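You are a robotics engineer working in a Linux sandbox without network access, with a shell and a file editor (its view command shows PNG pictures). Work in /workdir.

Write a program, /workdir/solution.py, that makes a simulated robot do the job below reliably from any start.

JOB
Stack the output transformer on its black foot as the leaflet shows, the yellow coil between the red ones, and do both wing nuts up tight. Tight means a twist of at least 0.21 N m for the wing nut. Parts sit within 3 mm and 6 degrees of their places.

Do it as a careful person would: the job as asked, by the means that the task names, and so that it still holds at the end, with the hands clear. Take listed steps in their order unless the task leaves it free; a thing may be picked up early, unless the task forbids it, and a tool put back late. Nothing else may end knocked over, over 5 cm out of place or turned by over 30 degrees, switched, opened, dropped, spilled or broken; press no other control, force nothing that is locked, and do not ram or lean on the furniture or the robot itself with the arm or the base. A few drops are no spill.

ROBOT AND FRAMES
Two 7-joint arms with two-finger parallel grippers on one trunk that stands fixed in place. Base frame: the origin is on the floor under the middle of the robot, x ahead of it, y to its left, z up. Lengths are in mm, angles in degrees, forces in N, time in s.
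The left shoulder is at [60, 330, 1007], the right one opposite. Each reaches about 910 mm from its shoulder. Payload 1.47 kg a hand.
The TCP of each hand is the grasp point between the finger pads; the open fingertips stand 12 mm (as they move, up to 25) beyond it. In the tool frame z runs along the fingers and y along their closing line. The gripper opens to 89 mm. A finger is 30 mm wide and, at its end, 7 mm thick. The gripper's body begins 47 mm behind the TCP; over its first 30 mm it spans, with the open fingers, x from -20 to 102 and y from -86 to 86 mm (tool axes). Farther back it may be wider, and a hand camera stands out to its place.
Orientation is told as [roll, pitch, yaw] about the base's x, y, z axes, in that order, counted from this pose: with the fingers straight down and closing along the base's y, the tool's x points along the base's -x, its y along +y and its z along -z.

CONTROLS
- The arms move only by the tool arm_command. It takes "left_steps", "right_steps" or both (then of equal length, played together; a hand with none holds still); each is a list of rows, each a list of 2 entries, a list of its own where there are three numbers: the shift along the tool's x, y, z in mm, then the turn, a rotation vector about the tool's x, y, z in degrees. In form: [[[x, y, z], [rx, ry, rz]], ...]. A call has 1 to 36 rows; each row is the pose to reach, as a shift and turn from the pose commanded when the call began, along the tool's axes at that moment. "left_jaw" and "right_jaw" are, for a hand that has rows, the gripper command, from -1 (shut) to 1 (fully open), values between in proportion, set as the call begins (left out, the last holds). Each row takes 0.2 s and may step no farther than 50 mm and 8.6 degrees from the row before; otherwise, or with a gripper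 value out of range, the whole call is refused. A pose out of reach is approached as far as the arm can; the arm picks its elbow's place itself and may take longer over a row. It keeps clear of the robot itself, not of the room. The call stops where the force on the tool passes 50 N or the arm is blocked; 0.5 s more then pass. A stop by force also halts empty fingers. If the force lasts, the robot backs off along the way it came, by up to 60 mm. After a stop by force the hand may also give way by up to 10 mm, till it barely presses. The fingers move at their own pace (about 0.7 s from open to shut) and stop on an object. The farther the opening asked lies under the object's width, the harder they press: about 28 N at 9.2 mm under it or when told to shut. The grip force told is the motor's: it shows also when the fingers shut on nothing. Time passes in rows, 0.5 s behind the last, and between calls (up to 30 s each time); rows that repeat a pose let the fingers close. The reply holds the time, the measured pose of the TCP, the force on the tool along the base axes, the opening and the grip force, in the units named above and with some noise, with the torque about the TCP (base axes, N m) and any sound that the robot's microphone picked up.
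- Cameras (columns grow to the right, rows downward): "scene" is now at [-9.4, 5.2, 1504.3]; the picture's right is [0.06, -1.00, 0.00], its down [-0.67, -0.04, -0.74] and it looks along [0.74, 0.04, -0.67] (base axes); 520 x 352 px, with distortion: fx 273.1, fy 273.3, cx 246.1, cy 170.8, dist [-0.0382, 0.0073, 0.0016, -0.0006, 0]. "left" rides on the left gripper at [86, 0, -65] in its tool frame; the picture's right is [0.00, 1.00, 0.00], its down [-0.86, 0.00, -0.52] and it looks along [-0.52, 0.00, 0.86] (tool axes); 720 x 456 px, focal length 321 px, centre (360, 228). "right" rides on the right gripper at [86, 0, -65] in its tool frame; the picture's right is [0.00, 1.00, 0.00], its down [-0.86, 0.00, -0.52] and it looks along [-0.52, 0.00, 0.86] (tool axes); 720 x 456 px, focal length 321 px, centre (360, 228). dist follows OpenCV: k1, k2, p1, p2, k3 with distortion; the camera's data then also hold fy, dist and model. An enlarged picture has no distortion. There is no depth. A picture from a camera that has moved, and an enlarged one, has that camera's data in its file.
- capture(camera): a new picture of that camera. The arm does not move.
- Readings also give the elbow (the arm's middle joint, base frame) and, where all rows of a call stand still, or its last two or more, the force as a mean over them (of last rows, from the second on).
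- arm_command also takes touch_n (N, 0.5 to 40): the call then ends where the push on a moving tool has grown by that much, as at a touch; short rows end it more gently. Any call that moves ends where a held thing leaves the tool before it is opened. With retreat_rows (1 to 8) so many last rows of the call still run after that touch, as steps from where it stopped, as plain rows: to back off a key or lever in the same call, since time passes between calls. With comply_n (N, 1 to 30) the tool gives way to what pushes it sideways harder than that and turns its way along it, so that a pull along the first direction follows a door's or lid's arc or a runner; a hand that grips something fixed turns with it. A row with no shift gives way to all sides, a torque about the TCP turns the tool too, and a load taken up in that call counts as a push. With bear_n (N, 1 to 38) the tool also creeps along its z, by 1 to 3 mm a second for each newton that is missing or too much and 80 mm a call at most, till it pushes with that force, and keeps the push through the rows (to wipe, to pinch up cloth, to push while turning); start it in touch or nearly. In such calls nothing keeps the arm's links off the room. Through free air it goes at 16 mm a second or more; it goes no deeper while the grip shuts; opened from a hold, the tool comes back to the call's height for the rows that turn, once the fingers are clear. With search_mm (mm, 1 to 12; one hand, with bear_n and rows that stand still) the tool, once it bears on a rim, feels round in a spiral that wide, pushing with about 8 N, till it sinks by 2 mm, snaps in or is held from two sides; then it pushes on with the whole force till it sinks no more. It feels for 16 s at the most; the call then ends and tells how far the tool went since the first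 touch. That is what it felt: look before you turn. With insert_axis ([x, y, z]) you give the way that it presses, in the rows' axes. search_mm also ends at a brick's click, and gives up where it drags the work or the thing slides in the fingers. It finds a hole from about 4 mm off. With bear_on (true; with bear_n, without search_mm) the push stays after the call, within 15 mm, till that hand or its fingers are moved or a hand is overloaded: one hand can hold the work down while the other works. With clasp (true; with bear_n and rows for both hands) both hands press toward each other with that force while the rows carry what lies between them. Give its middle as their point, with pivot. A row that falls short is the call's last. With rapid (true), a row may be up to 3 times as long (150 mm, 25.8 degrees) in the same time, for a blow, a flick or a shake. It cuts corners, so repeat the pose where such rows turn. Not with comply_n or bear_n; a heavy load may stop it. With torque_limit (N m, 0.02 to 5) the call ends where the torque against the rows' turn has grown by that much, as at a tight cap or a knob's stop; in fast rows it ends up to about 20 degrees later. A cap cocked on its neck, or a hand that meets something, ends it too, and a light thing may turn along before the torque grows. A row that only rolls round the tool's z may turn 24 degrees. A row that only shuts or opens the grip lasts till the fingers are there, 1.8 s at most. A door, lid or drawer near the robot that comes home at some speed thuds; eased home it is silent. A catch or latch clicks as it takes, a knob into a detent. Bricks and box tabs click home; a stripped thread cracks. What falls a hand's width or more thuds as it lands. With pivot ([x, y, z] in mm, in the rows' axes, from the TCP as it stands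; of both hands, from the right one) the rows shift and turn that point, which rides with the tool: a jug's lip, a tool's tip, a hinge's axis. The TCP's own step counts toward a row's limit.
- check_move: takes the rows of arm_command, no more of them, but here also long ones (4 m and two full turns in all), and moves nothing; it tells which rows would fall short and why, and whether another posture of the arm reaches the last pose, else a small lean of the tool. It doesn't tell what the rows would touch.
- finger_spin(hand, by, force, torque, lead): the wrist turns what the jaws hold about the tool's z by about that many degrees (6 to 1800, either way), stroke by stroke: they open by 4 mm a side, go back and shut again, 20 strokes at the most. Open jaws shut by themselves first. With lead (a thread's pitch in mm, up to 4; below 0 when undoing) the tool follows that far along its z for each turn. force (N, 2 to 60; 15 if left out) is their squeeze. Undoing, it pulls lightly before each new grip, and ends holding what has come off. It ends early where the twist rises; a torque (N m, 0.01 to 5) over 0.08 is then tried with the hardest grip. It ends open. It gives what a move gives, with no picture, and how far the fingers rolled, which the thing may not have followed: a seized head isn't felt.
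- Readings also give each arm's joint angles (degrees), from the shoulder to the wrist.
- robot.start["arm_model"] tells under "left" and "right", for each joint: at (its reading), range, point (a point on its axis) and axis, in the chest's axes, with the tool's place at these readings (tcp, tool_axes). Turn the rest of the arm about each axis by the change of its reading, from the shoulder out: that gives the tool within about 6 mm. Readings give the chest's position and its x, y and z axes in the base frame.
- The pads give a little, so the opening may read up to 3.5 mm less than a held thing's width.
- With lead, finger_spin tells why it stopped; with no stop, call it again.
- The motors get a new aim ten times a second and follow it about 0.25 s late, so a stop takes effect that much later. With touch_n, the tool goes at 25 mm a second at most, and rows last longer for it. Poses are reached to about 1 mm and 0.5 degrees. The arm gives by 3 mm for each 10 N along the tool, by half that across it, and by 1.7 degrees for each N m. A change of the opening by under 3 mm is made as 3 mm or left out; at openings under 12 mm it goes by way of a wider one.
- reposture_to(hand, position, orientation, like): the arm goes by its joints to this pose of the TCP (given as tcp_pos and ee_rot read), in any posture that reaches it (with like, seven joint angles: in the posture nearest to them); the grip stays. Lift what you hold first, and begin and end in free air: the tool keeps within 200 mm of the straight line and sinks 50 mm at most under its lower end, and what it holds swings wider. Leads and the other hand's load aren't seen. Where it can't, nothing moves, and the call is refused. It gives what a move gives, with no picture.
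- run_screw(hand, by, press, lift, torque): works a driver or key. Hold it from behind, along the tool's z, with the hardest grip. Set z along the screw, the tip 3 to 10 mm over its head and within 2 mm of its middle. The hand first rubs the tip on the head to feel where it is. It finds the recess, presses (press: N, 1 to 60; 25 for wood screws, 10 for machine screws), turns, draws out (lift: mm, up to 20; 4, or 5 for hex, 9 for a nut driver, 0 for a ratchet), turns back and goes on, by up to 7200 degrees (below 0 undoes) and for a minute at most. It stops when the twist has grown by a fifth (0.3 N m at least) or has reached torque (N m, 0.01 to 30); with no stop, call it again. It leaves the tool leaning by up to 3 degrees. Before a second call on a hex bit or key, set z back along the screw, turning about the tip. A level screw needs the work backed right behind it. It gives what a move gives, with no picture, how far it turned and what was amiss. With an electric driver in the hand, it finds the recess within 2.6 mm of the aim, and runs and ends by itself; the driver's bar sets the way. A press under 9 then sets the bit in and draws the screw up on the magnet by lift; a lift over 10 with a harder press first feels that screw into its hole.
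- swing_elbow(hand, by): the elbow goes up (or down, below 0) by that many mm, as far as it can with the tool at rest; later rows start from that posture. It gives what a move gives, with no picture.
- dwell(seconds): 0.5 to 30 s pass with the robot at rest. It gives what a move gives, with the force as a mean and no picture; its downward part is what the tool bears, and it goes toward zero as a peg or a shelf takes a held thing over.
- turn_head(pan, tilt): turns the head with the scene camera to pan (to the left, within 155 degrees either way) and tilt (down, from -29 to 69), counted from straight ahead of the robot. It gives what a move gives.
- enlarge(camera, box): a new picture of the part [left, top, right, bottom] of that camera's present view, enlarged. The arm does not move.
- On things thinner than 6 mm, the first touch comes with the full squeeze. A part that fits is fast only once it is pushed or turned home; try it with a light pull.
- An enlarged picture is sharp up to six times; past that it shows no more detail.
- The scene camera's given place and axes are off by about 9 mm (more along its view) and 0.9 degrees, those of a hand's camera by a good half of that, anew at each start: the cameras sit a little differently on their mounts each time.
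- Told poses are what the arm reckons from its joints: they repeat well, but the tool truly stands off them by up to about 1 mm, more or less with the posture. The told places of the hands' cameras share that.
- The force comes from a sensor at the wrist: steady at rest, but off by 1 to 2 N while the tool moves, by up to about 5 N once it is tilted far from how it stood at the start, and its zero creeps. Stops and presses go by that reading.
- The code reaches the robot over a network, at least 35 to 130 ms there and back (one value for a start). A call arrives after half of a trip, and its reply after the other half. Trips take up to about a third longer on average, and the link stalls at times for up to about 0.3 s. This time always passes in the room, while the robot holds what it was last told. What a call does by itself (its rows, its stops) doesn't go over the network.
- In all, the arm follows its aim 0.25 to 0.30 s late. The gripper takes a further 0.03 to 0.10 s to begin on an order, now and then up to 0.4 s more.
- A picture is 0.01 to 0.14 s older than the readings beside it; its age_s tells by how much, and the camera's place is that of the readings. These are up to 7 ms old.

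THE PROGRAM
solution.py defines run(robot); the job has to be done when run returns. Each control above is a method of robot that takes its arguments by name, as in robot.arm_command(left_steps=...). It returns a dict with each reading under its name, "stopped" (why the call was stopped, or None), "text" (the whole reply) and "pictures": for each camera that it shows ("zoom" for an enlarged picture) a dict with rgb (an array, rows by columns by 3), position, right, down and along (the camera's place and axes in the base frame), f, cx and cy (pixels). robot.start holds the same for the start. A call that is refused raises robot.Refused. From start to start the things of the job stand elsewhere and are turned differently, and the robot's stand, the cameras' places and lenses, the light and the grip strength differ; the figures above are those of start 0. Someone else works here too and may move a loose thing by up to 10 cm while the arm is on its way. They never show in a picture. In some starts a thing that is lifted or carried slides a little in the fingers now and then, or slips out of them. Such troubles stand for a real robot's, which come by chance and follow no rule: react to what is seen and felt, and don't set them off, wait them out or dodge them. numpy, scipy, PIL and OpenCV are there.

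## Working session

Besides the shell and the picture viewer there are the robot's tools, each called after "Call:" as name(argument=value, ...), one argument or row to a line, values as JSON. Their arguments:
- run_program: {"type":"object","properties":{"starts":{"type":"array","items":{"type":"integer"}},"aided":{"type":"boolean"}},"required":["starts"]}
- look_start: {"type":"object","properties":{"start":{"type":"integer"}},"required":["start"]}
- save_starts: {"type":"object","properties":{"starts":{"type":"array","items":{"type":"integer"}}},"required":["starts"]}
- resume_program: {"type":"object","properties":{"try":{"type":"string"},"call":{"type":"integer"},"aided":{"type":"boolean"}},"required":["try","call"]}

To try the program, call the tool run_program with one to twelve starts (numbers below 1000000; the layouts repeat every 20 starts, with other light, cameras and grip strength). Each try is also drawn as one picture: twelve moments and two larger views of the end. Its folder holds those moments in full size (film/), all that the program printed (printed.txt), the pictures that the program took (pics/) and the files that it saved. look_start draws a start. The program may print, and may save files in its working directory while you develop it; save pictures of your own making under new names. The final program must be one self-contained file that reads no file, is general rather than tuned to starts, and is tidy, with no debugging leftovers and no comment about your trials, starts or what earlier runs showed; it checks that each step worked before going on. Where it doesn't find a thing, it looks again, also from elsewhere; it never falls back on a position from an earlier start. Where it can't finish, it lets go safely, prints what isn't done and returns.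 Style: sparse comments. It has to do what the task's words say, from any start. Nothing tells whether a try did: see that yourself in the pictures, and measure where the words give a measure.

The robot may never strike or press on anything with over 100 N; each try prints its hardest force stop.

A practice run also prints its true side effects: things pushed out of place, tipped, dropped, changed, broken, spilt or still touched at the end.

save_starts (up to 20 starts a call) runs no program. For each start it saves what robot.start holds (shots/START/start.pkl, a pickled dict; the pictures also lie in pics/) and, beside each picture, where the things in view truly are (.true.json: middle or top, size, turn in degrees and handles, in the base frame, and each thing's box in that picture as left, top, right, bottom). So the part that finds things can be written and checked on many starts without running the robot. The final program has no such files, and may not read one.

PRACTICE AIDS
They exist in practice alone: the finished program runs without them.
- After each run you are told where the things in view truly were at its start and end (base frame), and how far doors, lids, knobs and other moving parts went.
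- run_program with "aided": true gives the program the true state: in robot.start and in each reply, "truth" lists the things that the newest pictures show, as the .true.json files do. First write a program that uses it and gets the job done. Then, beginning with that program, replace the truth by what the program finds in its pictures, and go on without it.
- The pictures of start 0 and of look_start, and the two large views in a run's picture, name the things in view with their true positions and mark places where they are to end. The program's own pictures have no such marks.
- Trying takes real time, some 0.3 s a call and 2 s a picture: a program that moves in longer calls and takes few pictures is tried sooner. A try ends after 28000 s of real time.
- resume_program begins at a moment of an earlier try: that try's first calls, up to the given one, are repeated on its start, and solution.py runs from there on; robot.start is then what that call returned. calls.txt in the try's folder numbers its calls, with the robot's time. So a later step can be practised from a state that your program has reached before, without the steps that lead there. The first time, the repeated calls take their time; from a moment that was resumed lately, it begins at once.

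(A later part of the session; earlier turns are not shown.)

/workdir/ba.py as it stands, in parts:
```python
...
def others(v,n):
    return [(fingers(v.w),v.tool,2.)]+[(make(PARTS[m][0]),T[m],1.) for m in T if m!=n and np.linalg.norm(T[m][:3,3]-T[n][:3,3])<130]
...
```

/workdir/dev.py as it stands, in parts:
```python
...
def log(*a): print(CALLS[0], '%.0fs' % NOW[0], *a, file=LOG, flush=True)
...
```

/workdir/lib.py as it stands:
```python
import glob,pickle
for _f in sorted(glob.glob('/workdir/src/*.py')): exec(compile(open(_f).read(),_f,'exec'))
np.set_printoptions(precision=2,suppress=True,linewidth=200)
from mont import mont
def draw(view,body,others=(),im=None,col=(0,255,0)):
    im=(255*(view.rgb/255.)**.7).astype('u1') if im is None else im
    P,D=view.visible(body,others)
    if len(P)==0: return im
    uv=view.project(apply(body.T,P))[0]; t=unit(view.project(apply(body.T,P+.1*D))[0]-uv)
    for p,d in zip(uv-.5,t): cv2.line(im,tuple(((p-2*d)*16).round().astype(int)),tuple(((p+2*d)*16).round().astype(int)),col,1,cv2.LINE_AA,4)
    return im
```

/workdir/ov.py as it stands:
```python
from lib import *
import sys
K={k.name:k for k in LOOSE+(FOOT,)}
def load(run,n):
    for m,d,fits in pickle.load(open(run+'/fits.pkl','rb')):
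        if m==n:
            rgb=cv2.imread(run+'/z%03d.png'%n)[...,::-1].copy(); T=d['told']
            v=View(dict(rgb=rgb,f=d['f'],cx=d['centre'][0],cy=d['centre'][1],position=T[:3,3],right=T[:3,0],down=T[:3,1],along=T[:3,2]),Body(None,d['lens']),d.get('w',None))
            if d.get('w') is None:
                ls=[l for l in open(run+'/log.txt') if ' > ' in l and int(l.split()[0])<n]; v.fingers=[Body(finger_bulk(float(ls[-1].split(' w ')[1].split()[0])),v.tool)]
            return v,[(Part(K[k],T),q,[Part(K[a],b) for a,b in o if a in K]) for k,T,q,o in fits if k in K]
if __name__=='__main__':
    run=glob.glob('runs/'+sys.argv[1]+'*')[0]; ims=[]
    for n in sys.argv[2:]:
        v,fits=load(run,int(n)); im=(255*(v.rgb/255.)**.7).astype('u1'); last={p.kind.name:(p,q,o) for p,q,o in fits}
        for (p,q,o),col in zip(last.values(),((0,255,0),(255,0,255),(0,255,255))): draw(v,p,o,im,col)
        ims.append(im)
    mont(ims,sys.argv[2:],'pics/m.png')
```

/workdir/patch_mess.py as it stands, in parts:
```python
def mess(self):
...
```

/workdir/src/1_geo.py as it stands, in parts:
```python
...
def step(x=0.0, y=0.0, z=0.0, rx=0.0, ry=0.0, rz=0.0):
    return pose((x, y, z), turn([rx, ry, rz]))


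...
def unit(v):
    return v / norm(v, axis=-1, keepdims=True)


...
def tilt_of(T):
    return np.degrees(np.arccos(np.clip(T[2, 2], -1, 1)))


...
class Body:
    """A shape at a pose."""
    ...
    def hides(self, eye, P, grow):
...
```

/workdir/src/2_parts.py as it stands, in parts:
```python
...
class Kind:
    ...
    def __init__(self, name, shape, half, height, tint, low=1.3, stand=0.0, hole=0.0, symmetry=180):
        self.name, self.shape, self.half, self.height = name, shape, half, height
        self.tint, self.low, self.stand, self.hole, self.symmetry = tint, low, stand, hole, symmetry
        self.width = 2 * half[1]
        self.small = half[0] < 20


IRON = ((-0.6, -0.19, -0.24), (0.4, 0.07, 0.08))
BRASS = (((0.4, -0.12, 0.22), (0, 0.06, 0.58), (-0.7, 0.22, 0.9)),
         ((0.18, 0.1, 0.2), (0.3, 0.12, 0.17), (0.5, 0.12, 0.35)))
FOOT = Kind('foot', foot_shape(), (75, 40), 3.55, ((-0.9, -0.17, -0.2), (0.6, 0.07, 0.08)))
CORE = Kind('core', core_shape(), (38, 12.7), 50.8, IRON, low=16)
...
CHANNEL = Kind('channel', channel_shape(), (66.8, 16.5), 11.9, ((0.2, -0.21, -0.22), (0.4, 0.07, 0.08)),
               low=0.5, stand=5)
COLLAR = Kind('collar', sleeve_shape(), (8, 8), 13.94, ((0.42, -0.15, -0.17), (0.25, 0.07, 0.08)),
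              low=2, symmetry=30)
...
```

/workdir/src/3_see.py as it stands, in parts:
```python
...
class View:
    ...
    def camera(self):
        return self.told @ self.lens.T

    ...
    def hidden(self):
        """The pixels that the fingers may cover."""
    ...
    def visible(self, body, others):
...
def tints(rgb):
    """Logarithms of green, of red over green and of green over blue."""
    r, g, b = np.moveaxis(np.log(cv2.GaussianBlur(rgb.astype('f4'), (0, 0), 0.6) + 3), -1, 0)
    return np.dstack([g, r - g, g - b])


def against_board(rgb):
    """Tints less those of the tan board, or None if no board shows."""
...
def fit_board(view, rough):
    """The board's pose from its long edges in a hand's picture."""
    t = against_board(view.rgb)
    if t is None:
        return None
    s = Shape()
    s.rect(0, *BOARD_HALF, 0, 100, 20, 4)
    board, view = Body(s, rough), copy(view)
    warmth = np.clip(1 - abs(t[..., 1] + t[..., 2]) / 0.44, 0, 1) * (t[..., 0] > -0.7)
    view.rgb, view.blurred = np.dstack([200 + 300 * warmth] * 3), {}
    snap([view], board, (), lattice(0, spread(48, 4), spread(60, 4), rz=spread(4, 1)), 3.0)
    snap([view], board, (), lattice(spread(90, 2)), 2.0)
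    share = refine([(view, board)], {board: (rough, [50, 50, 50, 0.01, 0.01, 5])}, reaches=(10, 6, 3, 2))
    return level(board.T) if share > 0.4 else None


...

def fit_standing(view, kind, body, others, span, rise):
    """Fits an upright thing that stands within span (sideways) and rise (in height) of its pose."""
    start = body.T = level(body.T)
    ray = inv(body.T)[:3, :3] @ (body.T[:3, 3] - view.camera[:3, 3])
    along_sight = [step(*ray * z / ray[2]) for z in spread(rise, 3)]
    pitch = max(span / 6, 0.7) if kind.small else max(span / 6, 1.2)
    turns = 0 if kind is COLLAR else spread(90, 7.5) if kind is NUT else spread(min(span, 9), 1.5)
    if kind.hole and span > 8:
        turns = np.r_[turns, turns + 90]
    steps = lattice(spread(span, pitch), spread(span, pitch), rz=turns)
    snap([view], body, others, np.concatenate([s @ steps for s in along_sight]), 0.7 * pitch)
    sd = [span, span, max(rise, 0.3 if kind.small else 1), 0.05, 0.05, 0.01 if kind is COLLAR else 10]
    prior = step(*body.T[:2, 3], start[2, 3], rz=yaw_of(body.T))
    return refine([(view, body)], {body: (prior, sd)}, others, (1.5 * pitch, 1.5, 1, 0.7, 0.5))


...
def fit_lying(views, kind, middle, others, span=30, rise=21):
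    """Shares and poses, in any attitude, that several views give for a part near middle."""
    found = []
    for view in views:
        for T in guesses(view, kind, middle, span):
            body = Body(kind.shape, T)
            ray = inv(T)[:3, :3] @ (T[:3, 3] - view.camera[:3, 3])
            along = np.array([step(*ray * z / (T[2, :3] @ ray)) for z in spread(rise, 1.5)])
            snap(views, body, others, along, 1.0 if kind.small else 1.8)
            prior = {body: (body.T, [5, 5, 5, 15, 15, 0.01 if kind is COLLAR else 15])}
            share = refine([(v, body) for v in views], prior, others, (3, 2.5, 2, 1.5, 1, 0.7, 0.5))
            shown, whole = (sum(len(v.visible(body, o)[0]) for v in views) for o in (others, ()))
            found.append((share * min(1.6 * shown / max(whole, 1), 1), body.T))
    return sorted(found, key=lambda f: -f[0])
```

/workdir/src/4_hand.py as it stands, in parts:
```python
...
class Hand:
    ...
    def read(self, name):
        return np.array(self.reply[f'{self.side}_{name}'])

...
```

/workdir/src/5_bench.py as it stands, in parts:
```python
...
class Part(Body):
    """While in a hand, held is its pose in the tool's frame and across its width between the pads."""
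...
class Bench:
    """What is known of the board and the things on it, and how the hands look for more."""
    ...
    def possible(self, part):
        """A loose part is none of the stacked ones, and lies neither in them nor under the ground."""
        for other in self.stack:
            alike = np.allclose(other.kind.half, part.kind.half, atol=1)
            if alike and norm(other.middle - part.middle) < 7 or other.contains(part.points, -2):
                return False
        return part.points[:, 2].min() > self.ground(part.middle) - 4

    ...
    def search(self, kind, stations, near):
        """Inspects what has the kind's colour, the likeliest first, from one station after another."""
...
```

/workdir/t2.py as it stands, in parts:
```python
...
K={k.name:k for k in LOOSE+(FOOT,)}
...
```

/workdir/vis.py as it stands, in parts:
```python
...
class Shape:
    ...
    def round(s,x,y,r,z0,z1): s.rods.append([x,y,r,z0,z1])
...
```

```bash
cd /workdir && grep -E "lying" runs/025_start26/log.txt | awk '$1>200 && $1<300' | cut -c1-170; echo; grep -E "lying" runs/025_start27/log.txt | awk '$1>300 && $1<440' | cut -c1-170;echo; grep -E "lying|fit foot|felt" runs/025_start28/log.txt | awk '$1>340' | cut -c1-170
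```

```text
227 387s      lying collar [696.   3. 834.] 0.66[726.7 -27.7 817.9 y-90.0 t76.5] 0.59[720.5 -6.3 814.9 y165.3 t74.8] [223, 225, 227]
252 429s      lying collar [696.   3. 834.] 0.65[712.5 -29.6 818.4 y-90.0 t77.1] 0.60[723.4 -16.9 808.2 y-75.3 t56.0] [248, 250, 252]
277 470s      lying collar [695.   3. 834.] 0.65[726.7 -28.4 817.1 y-90.0 t76.8] 0.58[727.2 -22.8 816.5 y-90.0 t72.9] [273, 275, 277]

328 599s      lying collar [697.   3. 834.] 0.55[715.4 -24.5 827.0 y-90.3 t82.4] 0.52[729.4 -23.5 827.4 y-90.1 t82.8] [324, 326, 328]
353 643s      lying collar [697.   4. 834.] 0.58[715.5 -24.8 826.3 y-90.4 t82.3] 0.56[728.7 -25.8 821.9 y-90.0 t77.5] [349, 351, 353]
378 687s      lying collar [696.   3. 834.] 0.47[726.2 -0.4 811.8 y-90.1 t70.3] 0.46[718.1 -7.8 808.6 y44.6 t23.6] [374, 376, 378]
384 696s      lying collar [696.   3. 867.] 0.47[716.2 26.1 883.9 y-90.3 t68.9] 0.43[720.9 -21.8 855.5 y105.8 t77.0] [380, 382, 384]
399 722s      lying collar [697. -51. 834.] 0.53[716.0 -58.8 831.1 y-90.0 t71.9] 0.52[715.7 -53.5 830.1 y-90.0 t71.5] [395, 397, 399]
407 738s      lying collar [646.  -6. 764.] 0.97[651.1 -6.1 761.6 y-180.0 t0.1] 0.46[649.1 -1.1 762.1 y15.4 t21.3] [403, 405, 407]
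427 774s      lying collar [ 575. -201.  764.] 0.92[575.2 -201.0 758.0 y135.0 t0.1] 0.39[575.5 -211.0 766.6 y-179.9 t55.1] [423, 425, 427]

357 659s      lying collar [ 697. -106.  833.] 0.72[718.8 -76.0 808.5 y0.3 t85.3] 0.55[679.5 -87.3 818.7 y-89.9 t80.8] [353, 355, 357]
364 673s      lying collar [ 697. -106.  833.] 0.63[718.7 -76.2 808.8 y-0.8 t86.0] 0.55[729.7 -90.9 825.4 y-73.5 t78.1] [360, 362, 364]
371 687s      lying collar [ 697. -106.  833.] 0.51[729.9 -91.4 825.5 y-73.5 t78.0] 0.51[714.4 -84.4 826.9 y-105.0 t74.9] [367, 369, 371]
377 697s      lying collar [ 697. -106.  866.] 0.52[708.0 -92.4 861.5 y-89.9 t69.6] 0.47[707.2 -105.7 850.8 y-90.0 t69.6] [373, 375, 377]
383 708s      lying collar [696. -52. 833.] 0.57[715.4 -54.5 829.1 y-90.0 t71.8] 0.57[715.6 -60.8 829.9 y-90.0 t72.0] [379, 381, 383]
390 726s   felt 756.8
395 732s      fit foot [695.6 -51.9 756.9 y89.8 t0.0] 0.93 z393
395 732s      fit foot [695.6 -51.9 756.9 y89.8 t0.0] 0.88 z393
401 741s      lying collar [669.   7. 763.] 0.58[689.7 13.2 776.6 y-105.8 t77.0] 0.56[663.7 22.7 752.4 y0.4 t80.3] [397, 399, 401]
405 753s   felt 755.7
410 758s      fit foot [696.3 -51.5 755.7 y90.3 t0.0] 0.86 z408
410 758s      fit foot [696.3 -51.5 755.7 y90.3 t0.0] 0.77 z408
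416 767s      lying collar [ 686. -136.  763.] 0.64[669.3 -119.7 756.5 y-89.9 t82.1] 0.59[668.6 -120.2 751.1 y-90.1 t82.1] [412, 414, 416]
422 778s      lying collar [ 660. -113.  763.] 0.62[669.7 -119.3 757.9 y90.2 t89.0] 0.61[657.2 -120.4 752.0 y-82.3 t87.5] [418, 420, 422]
428 792s   felt 756.7
433 798s      fit foot [695.8 -52.0 756.8 y89.7 t0.0] 0.93 z431
433 798s      fit foot [695.8 -52.0 756.8 y89.7 t0.0] 0.91 z431
439 807s      lying collar [690.  70. 763.] 0.40[721.9 51.3 757.6 y179.9 t74.4] 0.39[706.6 50.1 757.5 y138.5 t88.1] [435, 437, 439]
445 818s      lying collar [686.  88. 763.] 0.15[677.7 49.6 783.3 y75.9 t84.0] 0.13[710.1 58.6 786.1 y165.0 t70.9] [441, 443, 445]
449 830s   felt 755.6
454 835s      fit foot [696.2 -51.7 755.5 y90.4 t0.0] 0.84 z452
454 835s      fit foot [696.2 -51.7 755.5 y90.4 t0.0] 0.73 z452
460 846s      lying collar [ 551. -581.  763.] 0.53[534.4 -596.0 757.8 y-87.3 t85.7] 0.53[536.3 -576.6 763.3 y-73.7 t65.7] [456, 458, 460]
475 876s      lying collar [ 553. -581.  762.] 0.58[539.9 -561.5 774.9 y-90.5 t86.5] 0.54[526.0 -562.9 776.4 y-90.5 t86.4] [471, 473, 475]
489 903s      lying collar [ 558. -569.  762.] 0.57[554.1 -561.7 777.6 y-74.6 t64.5] 0.54[524.1 -593.8 768.9 y-89.9 t74.1] [485, 487, 489]
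497 920s      lying collar [ 553. -581.  762.] 0.56[536.9 -597.2 763.3 y-73.8 t65.4] 0.56[536.9 -577.6 763.2 y-90.0 t65.5] [493, 495, 497]
511 944s      lying collar [ 555. -566.  762.] 0.57[547.5 -540.2 780.6 y-179.7 t86.0] 0.56[553.2 -565.1 777.5 y-105.1 t61.2] [507, 509, 511]
519 956s      lying collar [ 546. -566.  762.] 0.59[549.7 -567.4 782.1 y-179.8 t65.5] 0.54[548.5 -539.5 780.4 y-179.3 t88.1] [515, 517, 519]
559 982s      lying collar [ 552. -565.  762.] 0.56[534.9 -560.3 761.5 y-106.3 t65.8] 0.54[547.0 -564.8 775.9 y-179.9 t65.7] [555, 557, 559]
562 991s   felt 756.5
567 997s      fit foot [695.7 -51.7 756.8 y89.7 t0.0] 0.92 z565
567 997s      fit foot [695.7 -51.7 756.8 y89.7 t0.0] 0.89 z565
573 1006s      lying collar [704.  44. 762.] 0.66[727.1 21.2 755.2 y-0.0 t69.9] 0.61[727.7 38.4 757.4 y179.9 t83.9] [569, 571, 573]
579 1020s   felt 756.8
584 1023s      fit foot [703.6 -59.7 756.8 y88.7 t0.0] 1.00 z582
584 1023s      fit foot [703.6 -59.7 756.8 y88.7 t0.0] 0.00 z582
596 1038s   felt 756.8
601 1041s      fit foot [711.5 -67.9 756.8 y87.7 t0.0] 1.00 z599
601 1041s      fit foot [711.5 -67.9 756.8 y87.7 t0.0] 0.00 z599
613 1055s   felt 756.8
618 1058s      fit foot [719.1 -76.2 756.8 y86.7 t0.0] 1.00 z616
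618 1058s      fit foot [719.1 -76.2 756.8 y86.7 t0.0] 0.00 z616
630 1073s   felt 756.8
635 1076s      fit foot [726.7 -84.6 756.8 y85.7 t0.0] 1.00 z633
635 1076s      fit foot [726.7 -84.6 756.8 y85.7 t0.0] 0.00 z633
647 1091s   felt 756.8
664 1109s   felt 756.8
```

```bash
cd /workdir && awk '$1>=456 && $1<=465 || $1>=545 && $1<=553 || $1>=573 && $1<=586' runs/025_start28/log.txt | cut -c1-200; python3 ov.py 025_start28 582 584 353 414 473 569
```

```text
457 843s    > r 13 {'right_jaw': 1.0} [551.3, -579.4, 893.9] [-0.1, -0.1, 152.8] F [0.0, 0.2, 0.0] Tz 0.0 w 88.3 
459 846s    > r 13 {'right_jaw': 1.0} [550.7, -579.9, 894.2] [0.0, 0.0, -132.1] F [0.1, 0.3, -0.1] Tz 0.0 w 89.0 
460 846s      lying collar [ 551. -581.  763.] 0.53[534.4 -596.0 757.8 y-87.3 t85.7] 0.53[536.3 -576.6 763.3 y-73.7 t65.7] [456, 458, 460]
460 846s   NOTE I(0.74,86)
461 846s    check every row is in reach
462 855s    > r 18 {'right_jaw': -0.44} [506.7, -594.0, 813.9] [0.4, 65.2, 178.1] F [0.3, 0.2, 0.2] Tz -0.07 w 25.3 
462 855s   pinch [507.6 -595.0 767.6 y177.8 t65.0] [15.98  9.   10.33]
463 856s    > r 4 {'right_jaw': -0.44} [508.5, -594.2, 798.8] [-0.4, 65.7, 177.6] F [-2.3, 2.4, 10.0] Tz -0.02 w 25.9 
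463 856s TROUBLE in pinch the right arm fell short
464 858s    > r 4  [507.9, -594.3, 819.2] [0.3, 65.2, 178.1] F [0.4, 0.2, 0.1] Tz -0.07 w 25.3 
465 859s    > r 3  [507.6, -593.9, 908.3] [0.4, 65.1, 178.1] F [0.2, 0.2, -0.2] Tz -0.06 w 25.3 
545 956s    check right hand would fall short: row 5, 6, 7, 8, 9, 10, 11, 12, 13, 14, 15, 16, 17, 18, 19, 20, 21, 22, 23, 24, 25, 26 (row 5: joint 6 at its end (1 is at the shoul
546 956s    check right hand would fall short: row 5, 6, 7, 8, 9, 10, 11, 12, 13, 14, 15, 16, 17, 18, 19, 20, 21, 23, 24, 25, 26 (row 5: joint 6 at its end (1 is at the shoulder)
547 956s    check every row is in reach
548 965s    > r 6 {'right_jaw': -0.44} [560.8, -547.7, 852.8] [-0.7, 9.5, 50.8] F [0.0, 0.4, -0.1] Tz 0.0 w 25.3 
548 965s   pinch [550.3 -550.3 800.7 y88.0 t10.0] [15.98  9.   13.48]
549 967s    > r 4 {'right_jaw': -0.44} [558.2, -546.8, 830.8] [-0.8, 9.5, 54.5] F [0.0, 0.4, 0.0] Tz 0.0 w 25.3 
549 967s TROUBLE in pinch the right arm fell short
550 968s    > r 4  [558.3, -546.9, 856.2] [-0.8, 9.5, 54.4] F [0.0, 0.3, -0.3] Tz 0.0 w 25.3 
551 970s    > r 3  [557.4, -546.8, 912.7] [-0.7, 9.5, 54.4] F [0.0, 0.3, -0.1] Tz 0.0 w 25.3 
552 972s    > r 11 {'right_jaw': 1.0} [548.7, -555.5, 937.4] [-0.7, 0.6, 127.3] F [-0.1, 0.3, -0.4] Tz -0.01 w 89.0 
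573 1006s      lying collar [704.  44. 762.] 0.66[727.1 21.2 755.2 y-0.0 t69.9] 0.61[727.7 38.4 757.4 y179.9 t83.9] [569, 571, 573]
573 1006s   NOTE I(0.51,84)
574 1011s    > l 9 {'left_jaw': 1.0} [566.9, 270.0, 987.3] [0.1, -0.2, 135.8] F [0.7, 0.3, 0.0] Tz 0.04 w 89.0 
575 1012s    > r 10 {'right_jaw': 1.0} [547.5, -560.2, 916.1] [0.0, 0.6, -179.9] F [-0.2, 0.3, -0.3] Tz 0.0 w 89.0 
577 1015s    > r 14 {'right_jaw': -0.64} [532.7, -189.5, 899.3] [0.3, -16.4, 179.9] F [0.1, 0.3, -0.1] Tz 0.03 w 15.7 
578 1019s    > r 17 {'touch_n': 5.0} [523.7, -189.8, 867.8] [0.4, -16.4, 179.9] F [0.2, 0.2, 0.0] Tz 0.01 w 15.7 
579 1020s    > r 2  [529.0, -190.1, 887.3] [0.2, -16.3, 179.9] F [0.0, 0.3, -0.1] Tz 0.01 w 15.7 
579 1020s   felt 756.8
580 1021s    > r 2  [532.4, -189.5, 901.6] [-0.2, -16.0, 179.9] F [0.0, 0.8, -0.1] Tz 0.03 w 15.7 
581 1022s    > r 5 {'right_jaw': 1.0} [533.7, -187.7, 902.2] [-0.1, -15.6, 179.8] F [0.0, 0.3, -0.2] Tz 0.01 w 89.0 
583 1023s    > r 9 {'right_jaw': 1.0} [533.6, -186.3, 902.1] [0.4, -15.6, 179.2] F [0.1, 0.4, -0.2] Tz 0.01 w 89.0 
584 1023s      fit foot [703.6 -59.7 756.8 y88.7 t0.0] 1.00 z582
584 1023s      fit foot [703.6 -59.7 756.8 y88.7 t0.0] 0.00 z582
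584 1023s TROUBLE in take_bearings the foot is not where it was
585 1024s    > r 4  [533.2, -186.5, 904.7] [0.4, -15.6, 179.2] F [0.1, 0.3, -0.2] Tz 0.01 w 89.0 
586 1025s    > r 11 {'right_jaw': 1.0} [536.3, -191.1, 905.0] [0.3, -15.0, 179.2] F [-0.1, 0.3, -0.2] Tz 0.02 w 89.0 
```

View /workdir/pics/m.png

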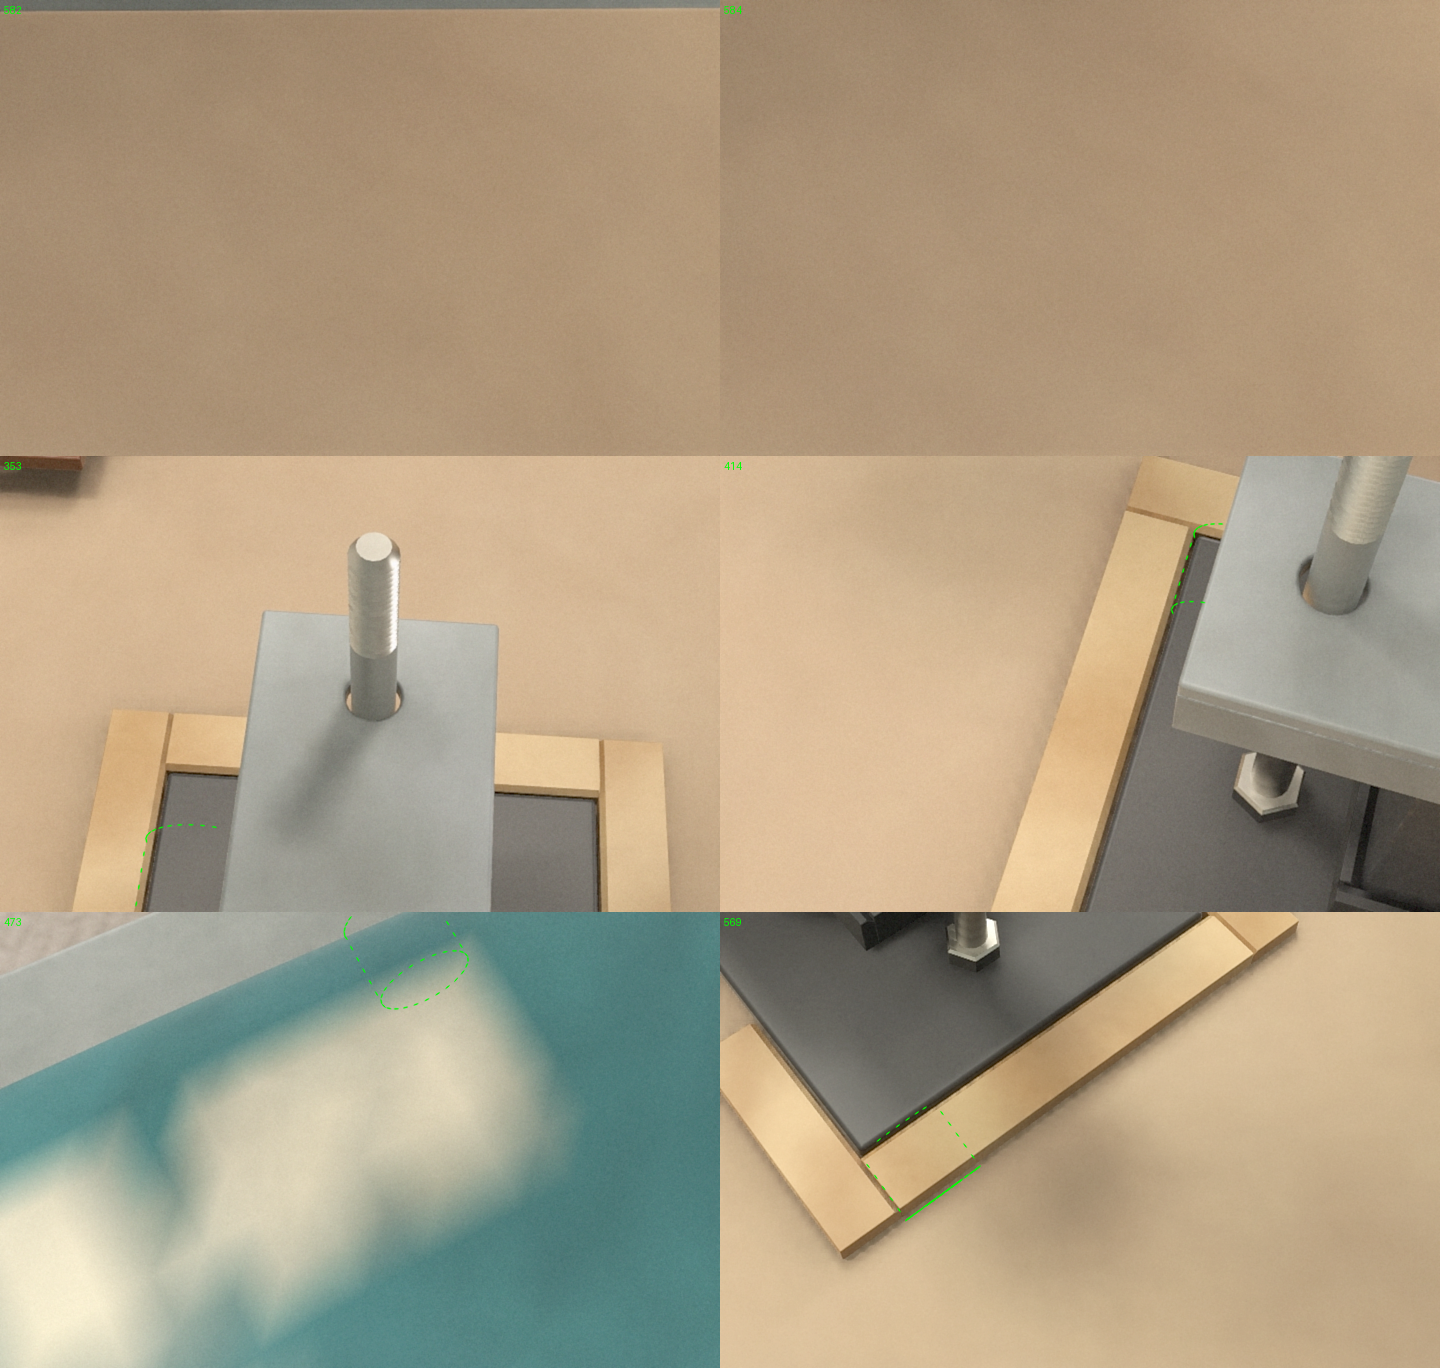

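```bash
cd /workdir && python3 - <<'E'
p='src/3_see.py'; s=open(p).read()
s=s.replace('''            shown, whole = (sum(len(v.visible(body, o)[0]) for v in views) for o in (others, ()))
            found.append((share * min(1.6 * shown / max(whole, 1), 1), body.T))
''','''            shown = sum(len(v.visible(body, others)[0]) for v in views)
            whole = sum((~body.hides(v.camera[:3, 3], body.points, -0.2)).sum() for v in views)
            found.append((share * min(1.6 * shown / whole, 1), body.T))
''')
open(p,'w').write(s)
E
OMP_NUM_THREADS=1 python3 t2.py 021,022 col,win,str 2>&1 | cut -c1-130
cat > t7.py <<'E'
from ov import *
from multiprocessing import Pool
import re
def one(a):
    run,l=a; m=re.search(r'lying (.*?) \[(.*?)\] (.*) \[(\d+), (\d+), (\d+)\]',l); kind=K[m[1]]; mid=np.array(m[2].split(),float)
    VF=[load(run,int(n)) for n in m.groups()[3:]]; V=[v for v,_ in VF]; others=VF[0][1][-1][2]
    b=Bench.__new__(Bench); b.board=step(686,-50,others[0].T[2,3],rz=90); b.stack=others
    F=[(q,T) for q,T in fit_lying(V,kind,mid,others) if b.possible(Part(kind,T))] or [(0,np.eye(4))]
    return '%s %s %s was %s now %.2f %s t%.0f'%(run[5:],l.split()[0],kind.name,m[3][:4],F[0][0],F[0][1][:3,3].round(),tilt_of(F[0][1]))
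if __name__=='__main__':
    A=[(r,l) for r in sorted(glob.glob('runs/'+sys.argv[1]+'*')) for l in open(r+'/log.txt') if ' lying ' in l and re.search(sys.argv[2],l) and float(re.search(r'\] (\d\.\d\d)',l)[1])>float(sys.argv[3])]
    for r in Pool(2).map(one,A[::int(sys.argv[4])],1): print(r)
E
OMP_NUM_THREADS=1 python3 t7.py 025 'collar|nut' 0.55 2
```

```text
Traceback (most recent call last):
  File "/workdir/t2.py", line 17, in <module>
    A=[(d,i,x) for p in sys.argv[1].split(',') for d in sorted(glob.glob('runs/'+p+'*')) for i,x in enumerate(pickle.load(open(d+'
                                                                                                                          ~~~~^^^^
FileNotFoundError: [Errno 2] No such file or directory: 'runs/022_start3/mess.pkl'
025_start26 227 collar was 0.66 now 0.61 [720.  -6. 815.] t75
025_start26 277 collar was 0.65 now 0.64 [727. -28. 819.] t77
025_start26 327 collar was 0.72 now 0.73 [726. -19. 814.] t76
025_start26 377 collar was 0.74 now 0.64 [726. -30. 816.] t76
025_start26 427 collar was 0.68 now 0.67 [725. -11. 812.] t73
025_start26 477 collar was 0.67 now 0.67 [726. -29. 816.] t77
025_start26 527 collar was 0.69 now 0.67 [726. -11. 813.] t73
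025_start27 407 collar was 0.97 now 0.97 [651.  -6. 762.] t0
025_start27 500 wing nut was 0.90 now 0.90 [585.   3. 757.] t0
025_start27 578 wing nut was 0.89 now 0.89 [ 583. -105.  757.] t1
025_start28 357 collar was 0.72 now 0.54 [715. -92. 828.] t97
025_start28 383 collar was 0.57 now 0.63 [712. -58. 818.] t108
025_start28 416 collar was 0.64 now 0.57 [ 664. -114.  770.] t92
025_start28 475 collar was 0.58 now 0.58 [ 540. -562.  774.] t86
025_start28 497 collar was 0.56 now 0.55 [ 537. -593.  763.] t65
025_start28 519 collar was 0.59 now 0.56 [ 538. -579.  768.] t75
025_start28 573 collar was 0.66 now 0.55 [695.  10. 761.] t84
```

```bash
cd /workdir && OMP_NUM_THREADS=1 python3 t2.py 021 col,win 2>&1 | cut -c1-130; cp pics/m.png pics/m1.png; python3 ov.py 025_start26 323 325 327 373; python3 -c "
import cv2,numpy as np
a=cv2.imread('pics/m1.png'); b=cv2.imread('pics/m.png'); b=cv2.resize(b,None,fx=.6,fy=.6); b=np.pad(b,((0,0),(0,a.shape[1]-b.shape[1]),(0,0)))
cv2.imwrite('pics/m.png',np.vstack([a,b]))"
```

```text
10 6 collar      q0.98 [ 622. -228.  764.] tilt 0 yaw 30 low 756.8 spot [('0.72', 0), ('0.45', 10)] 2s
10 7 collar      q0.99 [ 646. -275.  764.] tilt 90 yaw -18 low 755.9 spot [('0.90', 1), ('0.66', 7)] 2s
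10 9 wing nut    q0.95 [ 769. -414.  761.] tilt 1 yaw 3 low 756.9 spot [('0.54', 1), ('0.47', 3)] 5s
10 10 wing nut    q0.97 [ 774. -405.  761.] tilt 0 yaw -7 low 756.6 spot [('0.51', 1), ('0.46', 3)] 5s
3 6 collar      q0.65 [ 646. -221.  757.] tilt 1 yaw -90 low 749.6 spot [('0.73', 3), ('0.50', 5)] 2s
3 7 collar      q0.67 [ 643. -290.  761.] tilt 23 yaw 135 low 751.2 spot [('0.72', 2), ('0.58', 6)] 2s
3 9 wing nut    q0.68 [ 767. -407.  754.] tilt 1 yaw 11 low 749.2 spot [('0.52', 4), ('0.48', 2)] 5s
3 10 wing nut    q0.90 [ 683. -395.  755.] tilt 1 yaw 171 low 750.1 spot [('0.20', 18), ('0.52', 3)] 4s
9 5 collar      q0.97 [ 617. -288.  765.] tilt 89 yaw -91 low 756.9 spot [('0.93', 1), ('0.55', 5)] 2s
9 6 collar      q0.94 [ 660. -233.  764.] tilt 90 yaw -99 low 756.4 spot [('0.96', 1), ('0.61', 5)] 2s
9 8 wing nut    q0.94 [ 765. -416.  761.] tilt 1 yaw -169 low 756.9 spot [('0.59', 0), ('0.49', 2)] 5s
9 9 wing nut    q0.94 [ 689. -408.  762.] tilt 0 yaw 168 low 757.1 spot [('0.53', 2), ('0.50', 2)] 5s
```

View /workdir/pics/m.png

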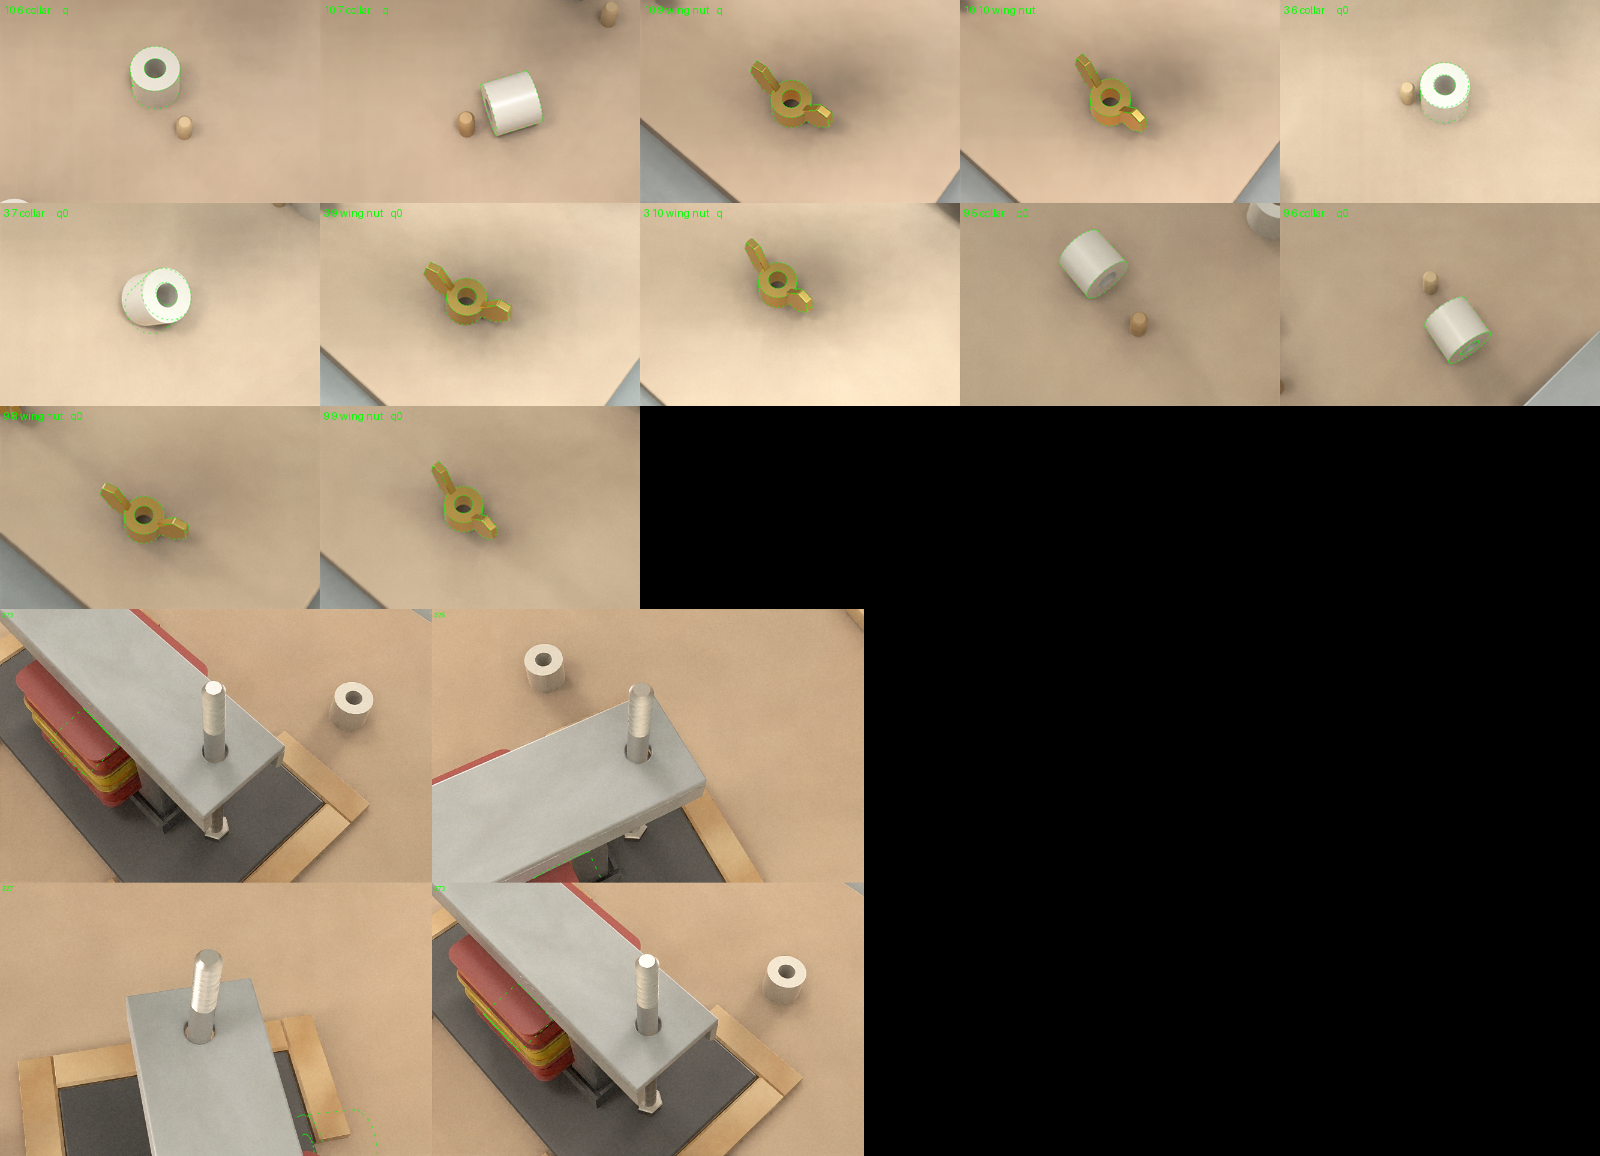

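```bash
cd /workdir && python3 - <<'E'
p='src/3_see.py'; s=open(p).read()
s=s.replace('''    t = against_board(view.rgb)
    if t is None:
        return []
    mean, sd = np.array(kind.tint)
    likeness = np.exp(-(((t[:, :, None] - mean) / sd) ** 2).sum(-1).min(-1) ** 2 / 8)
    likeness[view.hidden()] = 0
''','''    t = against_board(view.rgb)
    if t is None:
        return []
    likeness = kind.likeness(t) * ~view.hidden()
''')
s=s.replace('''def fit_standing(''','''def colour_match(views, kind, T, others):
    """How well what shows inside the outline of a part at this pose has the part's colour."""
    body, samples = Body(kind.shape, T), []
    for view in views:
        t, eye = against_board(view.rgb), view.camera[:3, 3]
        uv = np.mgrid[4:view.size[0]:8, 4:view.size[1]:8].reshape(2, -1).T
        rays = unit(np.c_[(uv - view.centre) / view.f, np.ones(len(uv))]) @ view.camera[:3, :3].T
        inside = body.hides(eye, eye + 1000 * rays, -0.5)
        for other in view.fingers + others:
            inside &= ~other.hides(eye, eye + norm(body.points - eye, axis=1).min() * rays, 0)
        if t is not None:
            samples += list(kind.likeness(t[uv[inside, 1], uv[inside, 0]], 1.5))
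    return np.mean(samples) if samples else 0.5


def fit_standing(''')
open(p,'w').write(s)
p='src/2_parts.py'; s=open(p).read()
s=s.replace('''        self.small = half[0] < 20
''','''        self.small = half[0] < 20

    def likeness(self, tints, slack=1.0):
        mean, sd = np.array(self.tint)
        return np.exp(-(((tints[..., None, :] - mean) / (slack * sd)) ** 2).sum(-1).min(-1) ** 2 / 8)
''')
open(p,'w').write(s)
E
cat > t8.py <<'E'
from ov import *
import re
R={}
for run in sorted(glob.glob('runs/02[345]*')):
  for l in open(run+'/log.txt'):
    if ' lying ' in l and float(re.search(r'\] (\d\.\d\d)',l)[1])>.5:
        m=re.search(r'lying (.*?) \[(.*?)\] (.*) \[(\d+), (\d+), (\d+)\]',l); kind=K[m[1]]
        VF=[load(run,int(n)) for n in m.groups()[3:]]; p,q,others=VF[0][1][-1]
        R.setdefault(kind.name,[]).append('%s@%s:%.2f/%.2f%s'%(run[7]+run[14:],l.split()[0],q,colour_match([v for v,_ in VF],kind,p.T,others),'s'*int(tilt_of(p.T)>45)))
for k,v in R.items(): print(k,' '.join(v))
for d in sorted(glob.glob('runs/021*')):
    from t2 import mk
    for i,x in enumerate(pickle.load(open(d+'/mess.pkl','rb'))):
        kind=K[x['kind']]
        if kind not in (COLLAR,CORE,CHANNEL): continue
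        V=[mk(v) for v in x['views']][1:]; mid=np.r_[x['near'][:2],x['board'][2,3]+kind.stand/2+min(kind.height,36)/2]
        q,T=fit_lying(V,kind,mid,[])[0]; print(kind.name,'%.2f/%.2f t%.0f'%(q,colour_match(V,kind,T,[]),tilt_of(T)),end='; ')
E
time python3 t8.py
```

```text
red coil 30@103:0.74/0.77 30@121:0.83/0.77 33@54:0.79/0.81 421@98:0.92/0.84 424@94:0.79/0.82 424@116:0.78/0.83 424@211:0.68/0.74s 425@401:0.86/0.81 425@478:0.64/0.83 526@65:0.81/0.83 526@91:0.66/0.91 527@67:0.67/0.81 527@153:0.69/0.81 527@200:0.70/0.80 527@232:0.81/0.83 528@210:0.75/0.78
wing nut 30@257:0.62/0.00s 30@313:0.59/0.00s 30@331:0.61/0.01s 30@370:0.65/0.00s 30@379:0.70/0.00s 30@388:0.66/0.00s 30@397:0.74/0.00 30@406:0.72/0.00s 30@424:0.57/0.02 30@445:0.52/0.07 30@454:0.65/0.00s 30@493:0.63/0.04 30@502:0.71/0.00s 30@511:0.57/0.02 30@520:0.76/0.00s 30@529:0.68/0.00s 33@266:0.80/0.86 424@429:0.80/0.91 527@500:0.90/0.90 527@542:0.93/0.92 527@578:0.89/0.92
yellow coil 33@86:0.97/0.69 33@106:0.98/0.71 421@132:0.82/0.64 421@150:0.93/0.74 424@168:0.76/0.73 425@444:0.69/0.75 527@119:0.79/0.71 528@158:0.80/0.68
core 421@46:0.75/0.70 424@42:0.75/0.66 425@42:0.57/0.79s 425@340:0.72/0.66 528@51:0.74/0.72s 528@81:0.82/0.80s 528@101:0.78/0.70
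bar 421@196:0.78/0.92 424@254:0.90/0.92 425@536:0.64/0.91 526@171:0.76/0.90
channel 421@256:0.86/0.91 421@265:0.70/0.91 421@274:0.65/0.02s 421@283:0.89/0.91 421@292:0.88/0.91 421@301:0.65/0.02s 421@310:0.76/0.91 421@319:0.74/0.91 421@328:0.65/0.02s 421@337:0.82/0.91 421@346:0.82/0.91 421@355:0.65/0.91 421@364:0.81/0.91 424@297:0.74/0.95 425@579:0.70/0.95 528@275:0.83/0.95
collar 424@346:0.97/0.60 425@613:0.89/0.61 425@646:0.99/0.61 526@227:0.66/0.02s 526@252:0.65/0.02s 526@277:0.65/0.02s 526@302:0.70/0.01s 526@327:0.72/0.02s 526@352:0.71/0.02s 526@377:0.74/0.01s 526@402:0.69/0.01s 526@427:0.68/0.01s 526@452:0.68/0.00s 526@477:0.67/0.01s 526@502:0.70/0.02s 526@527:0.69/0.02s 527@328:0.55/0.01s 527@353:0.58/0.01s 527@399:0.53/0.00s 527@407:0.97/0.63 527@427:0.92/0.62 528@317:0.77/0.64 528@357:0.72/0.00s 528@364:0.63/0.00s 528@371:0.51/0.01s 528@377:0.52/0.36s 528@383:0.57/0.00s 528@401:0.58/0.04s 528@416:0.64/0.01s 528@422:0.62/0.00s 528@460:0.53/0.01s 528@475:0.58/0.01s 528@489:0.57/0.04s 528@497:0.56/0.00s 528@511:0.57/0.50s 528@519:0.59/0.50s 528@559:0.56/0.50s 528@573:0.66/0.01s
strip 424@381:0.78/0.86 425@680:0.69/0.88 425@700:0.69/0.79 425@709:0.58/0.77 425@741:0.62/0.79 425@750:0.65/0.79 425@782:0.67/0.81 425@791:0.64/0.79 425@823:0.73/0.81 425@832:0.68/0.78 425@841:0.68/0.78 425@850:0.78/0.78 425@859:0.55/0.77 425@891:0.67/0.80 425@900:0.72/0.77 425@909:0.65/0.78 425@941:0.60/0.79 425@950:0.54/0.78 425@982:0.57/0.78 425@991:0.61/0.78 425@1023:0.61/0.79
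core 0.83/0.64 t0; channel 0.95/0.97 t27; collar 0.98/0.57 t0; collar 0.99/0.82 t90; core 0.65/0.75 t15; channel 0.72/0.99 t75; collar 0.65/0.60 t1; collar 0.67/0.71 t23; core 0.80/0.78 t90; channel 0.84/0.96 t0; collar 0.97/0.75 t89; collar 0.94/0.82 t90; 
real	0m59.242s
user	0m56.069s
sys	0m1.815s
```

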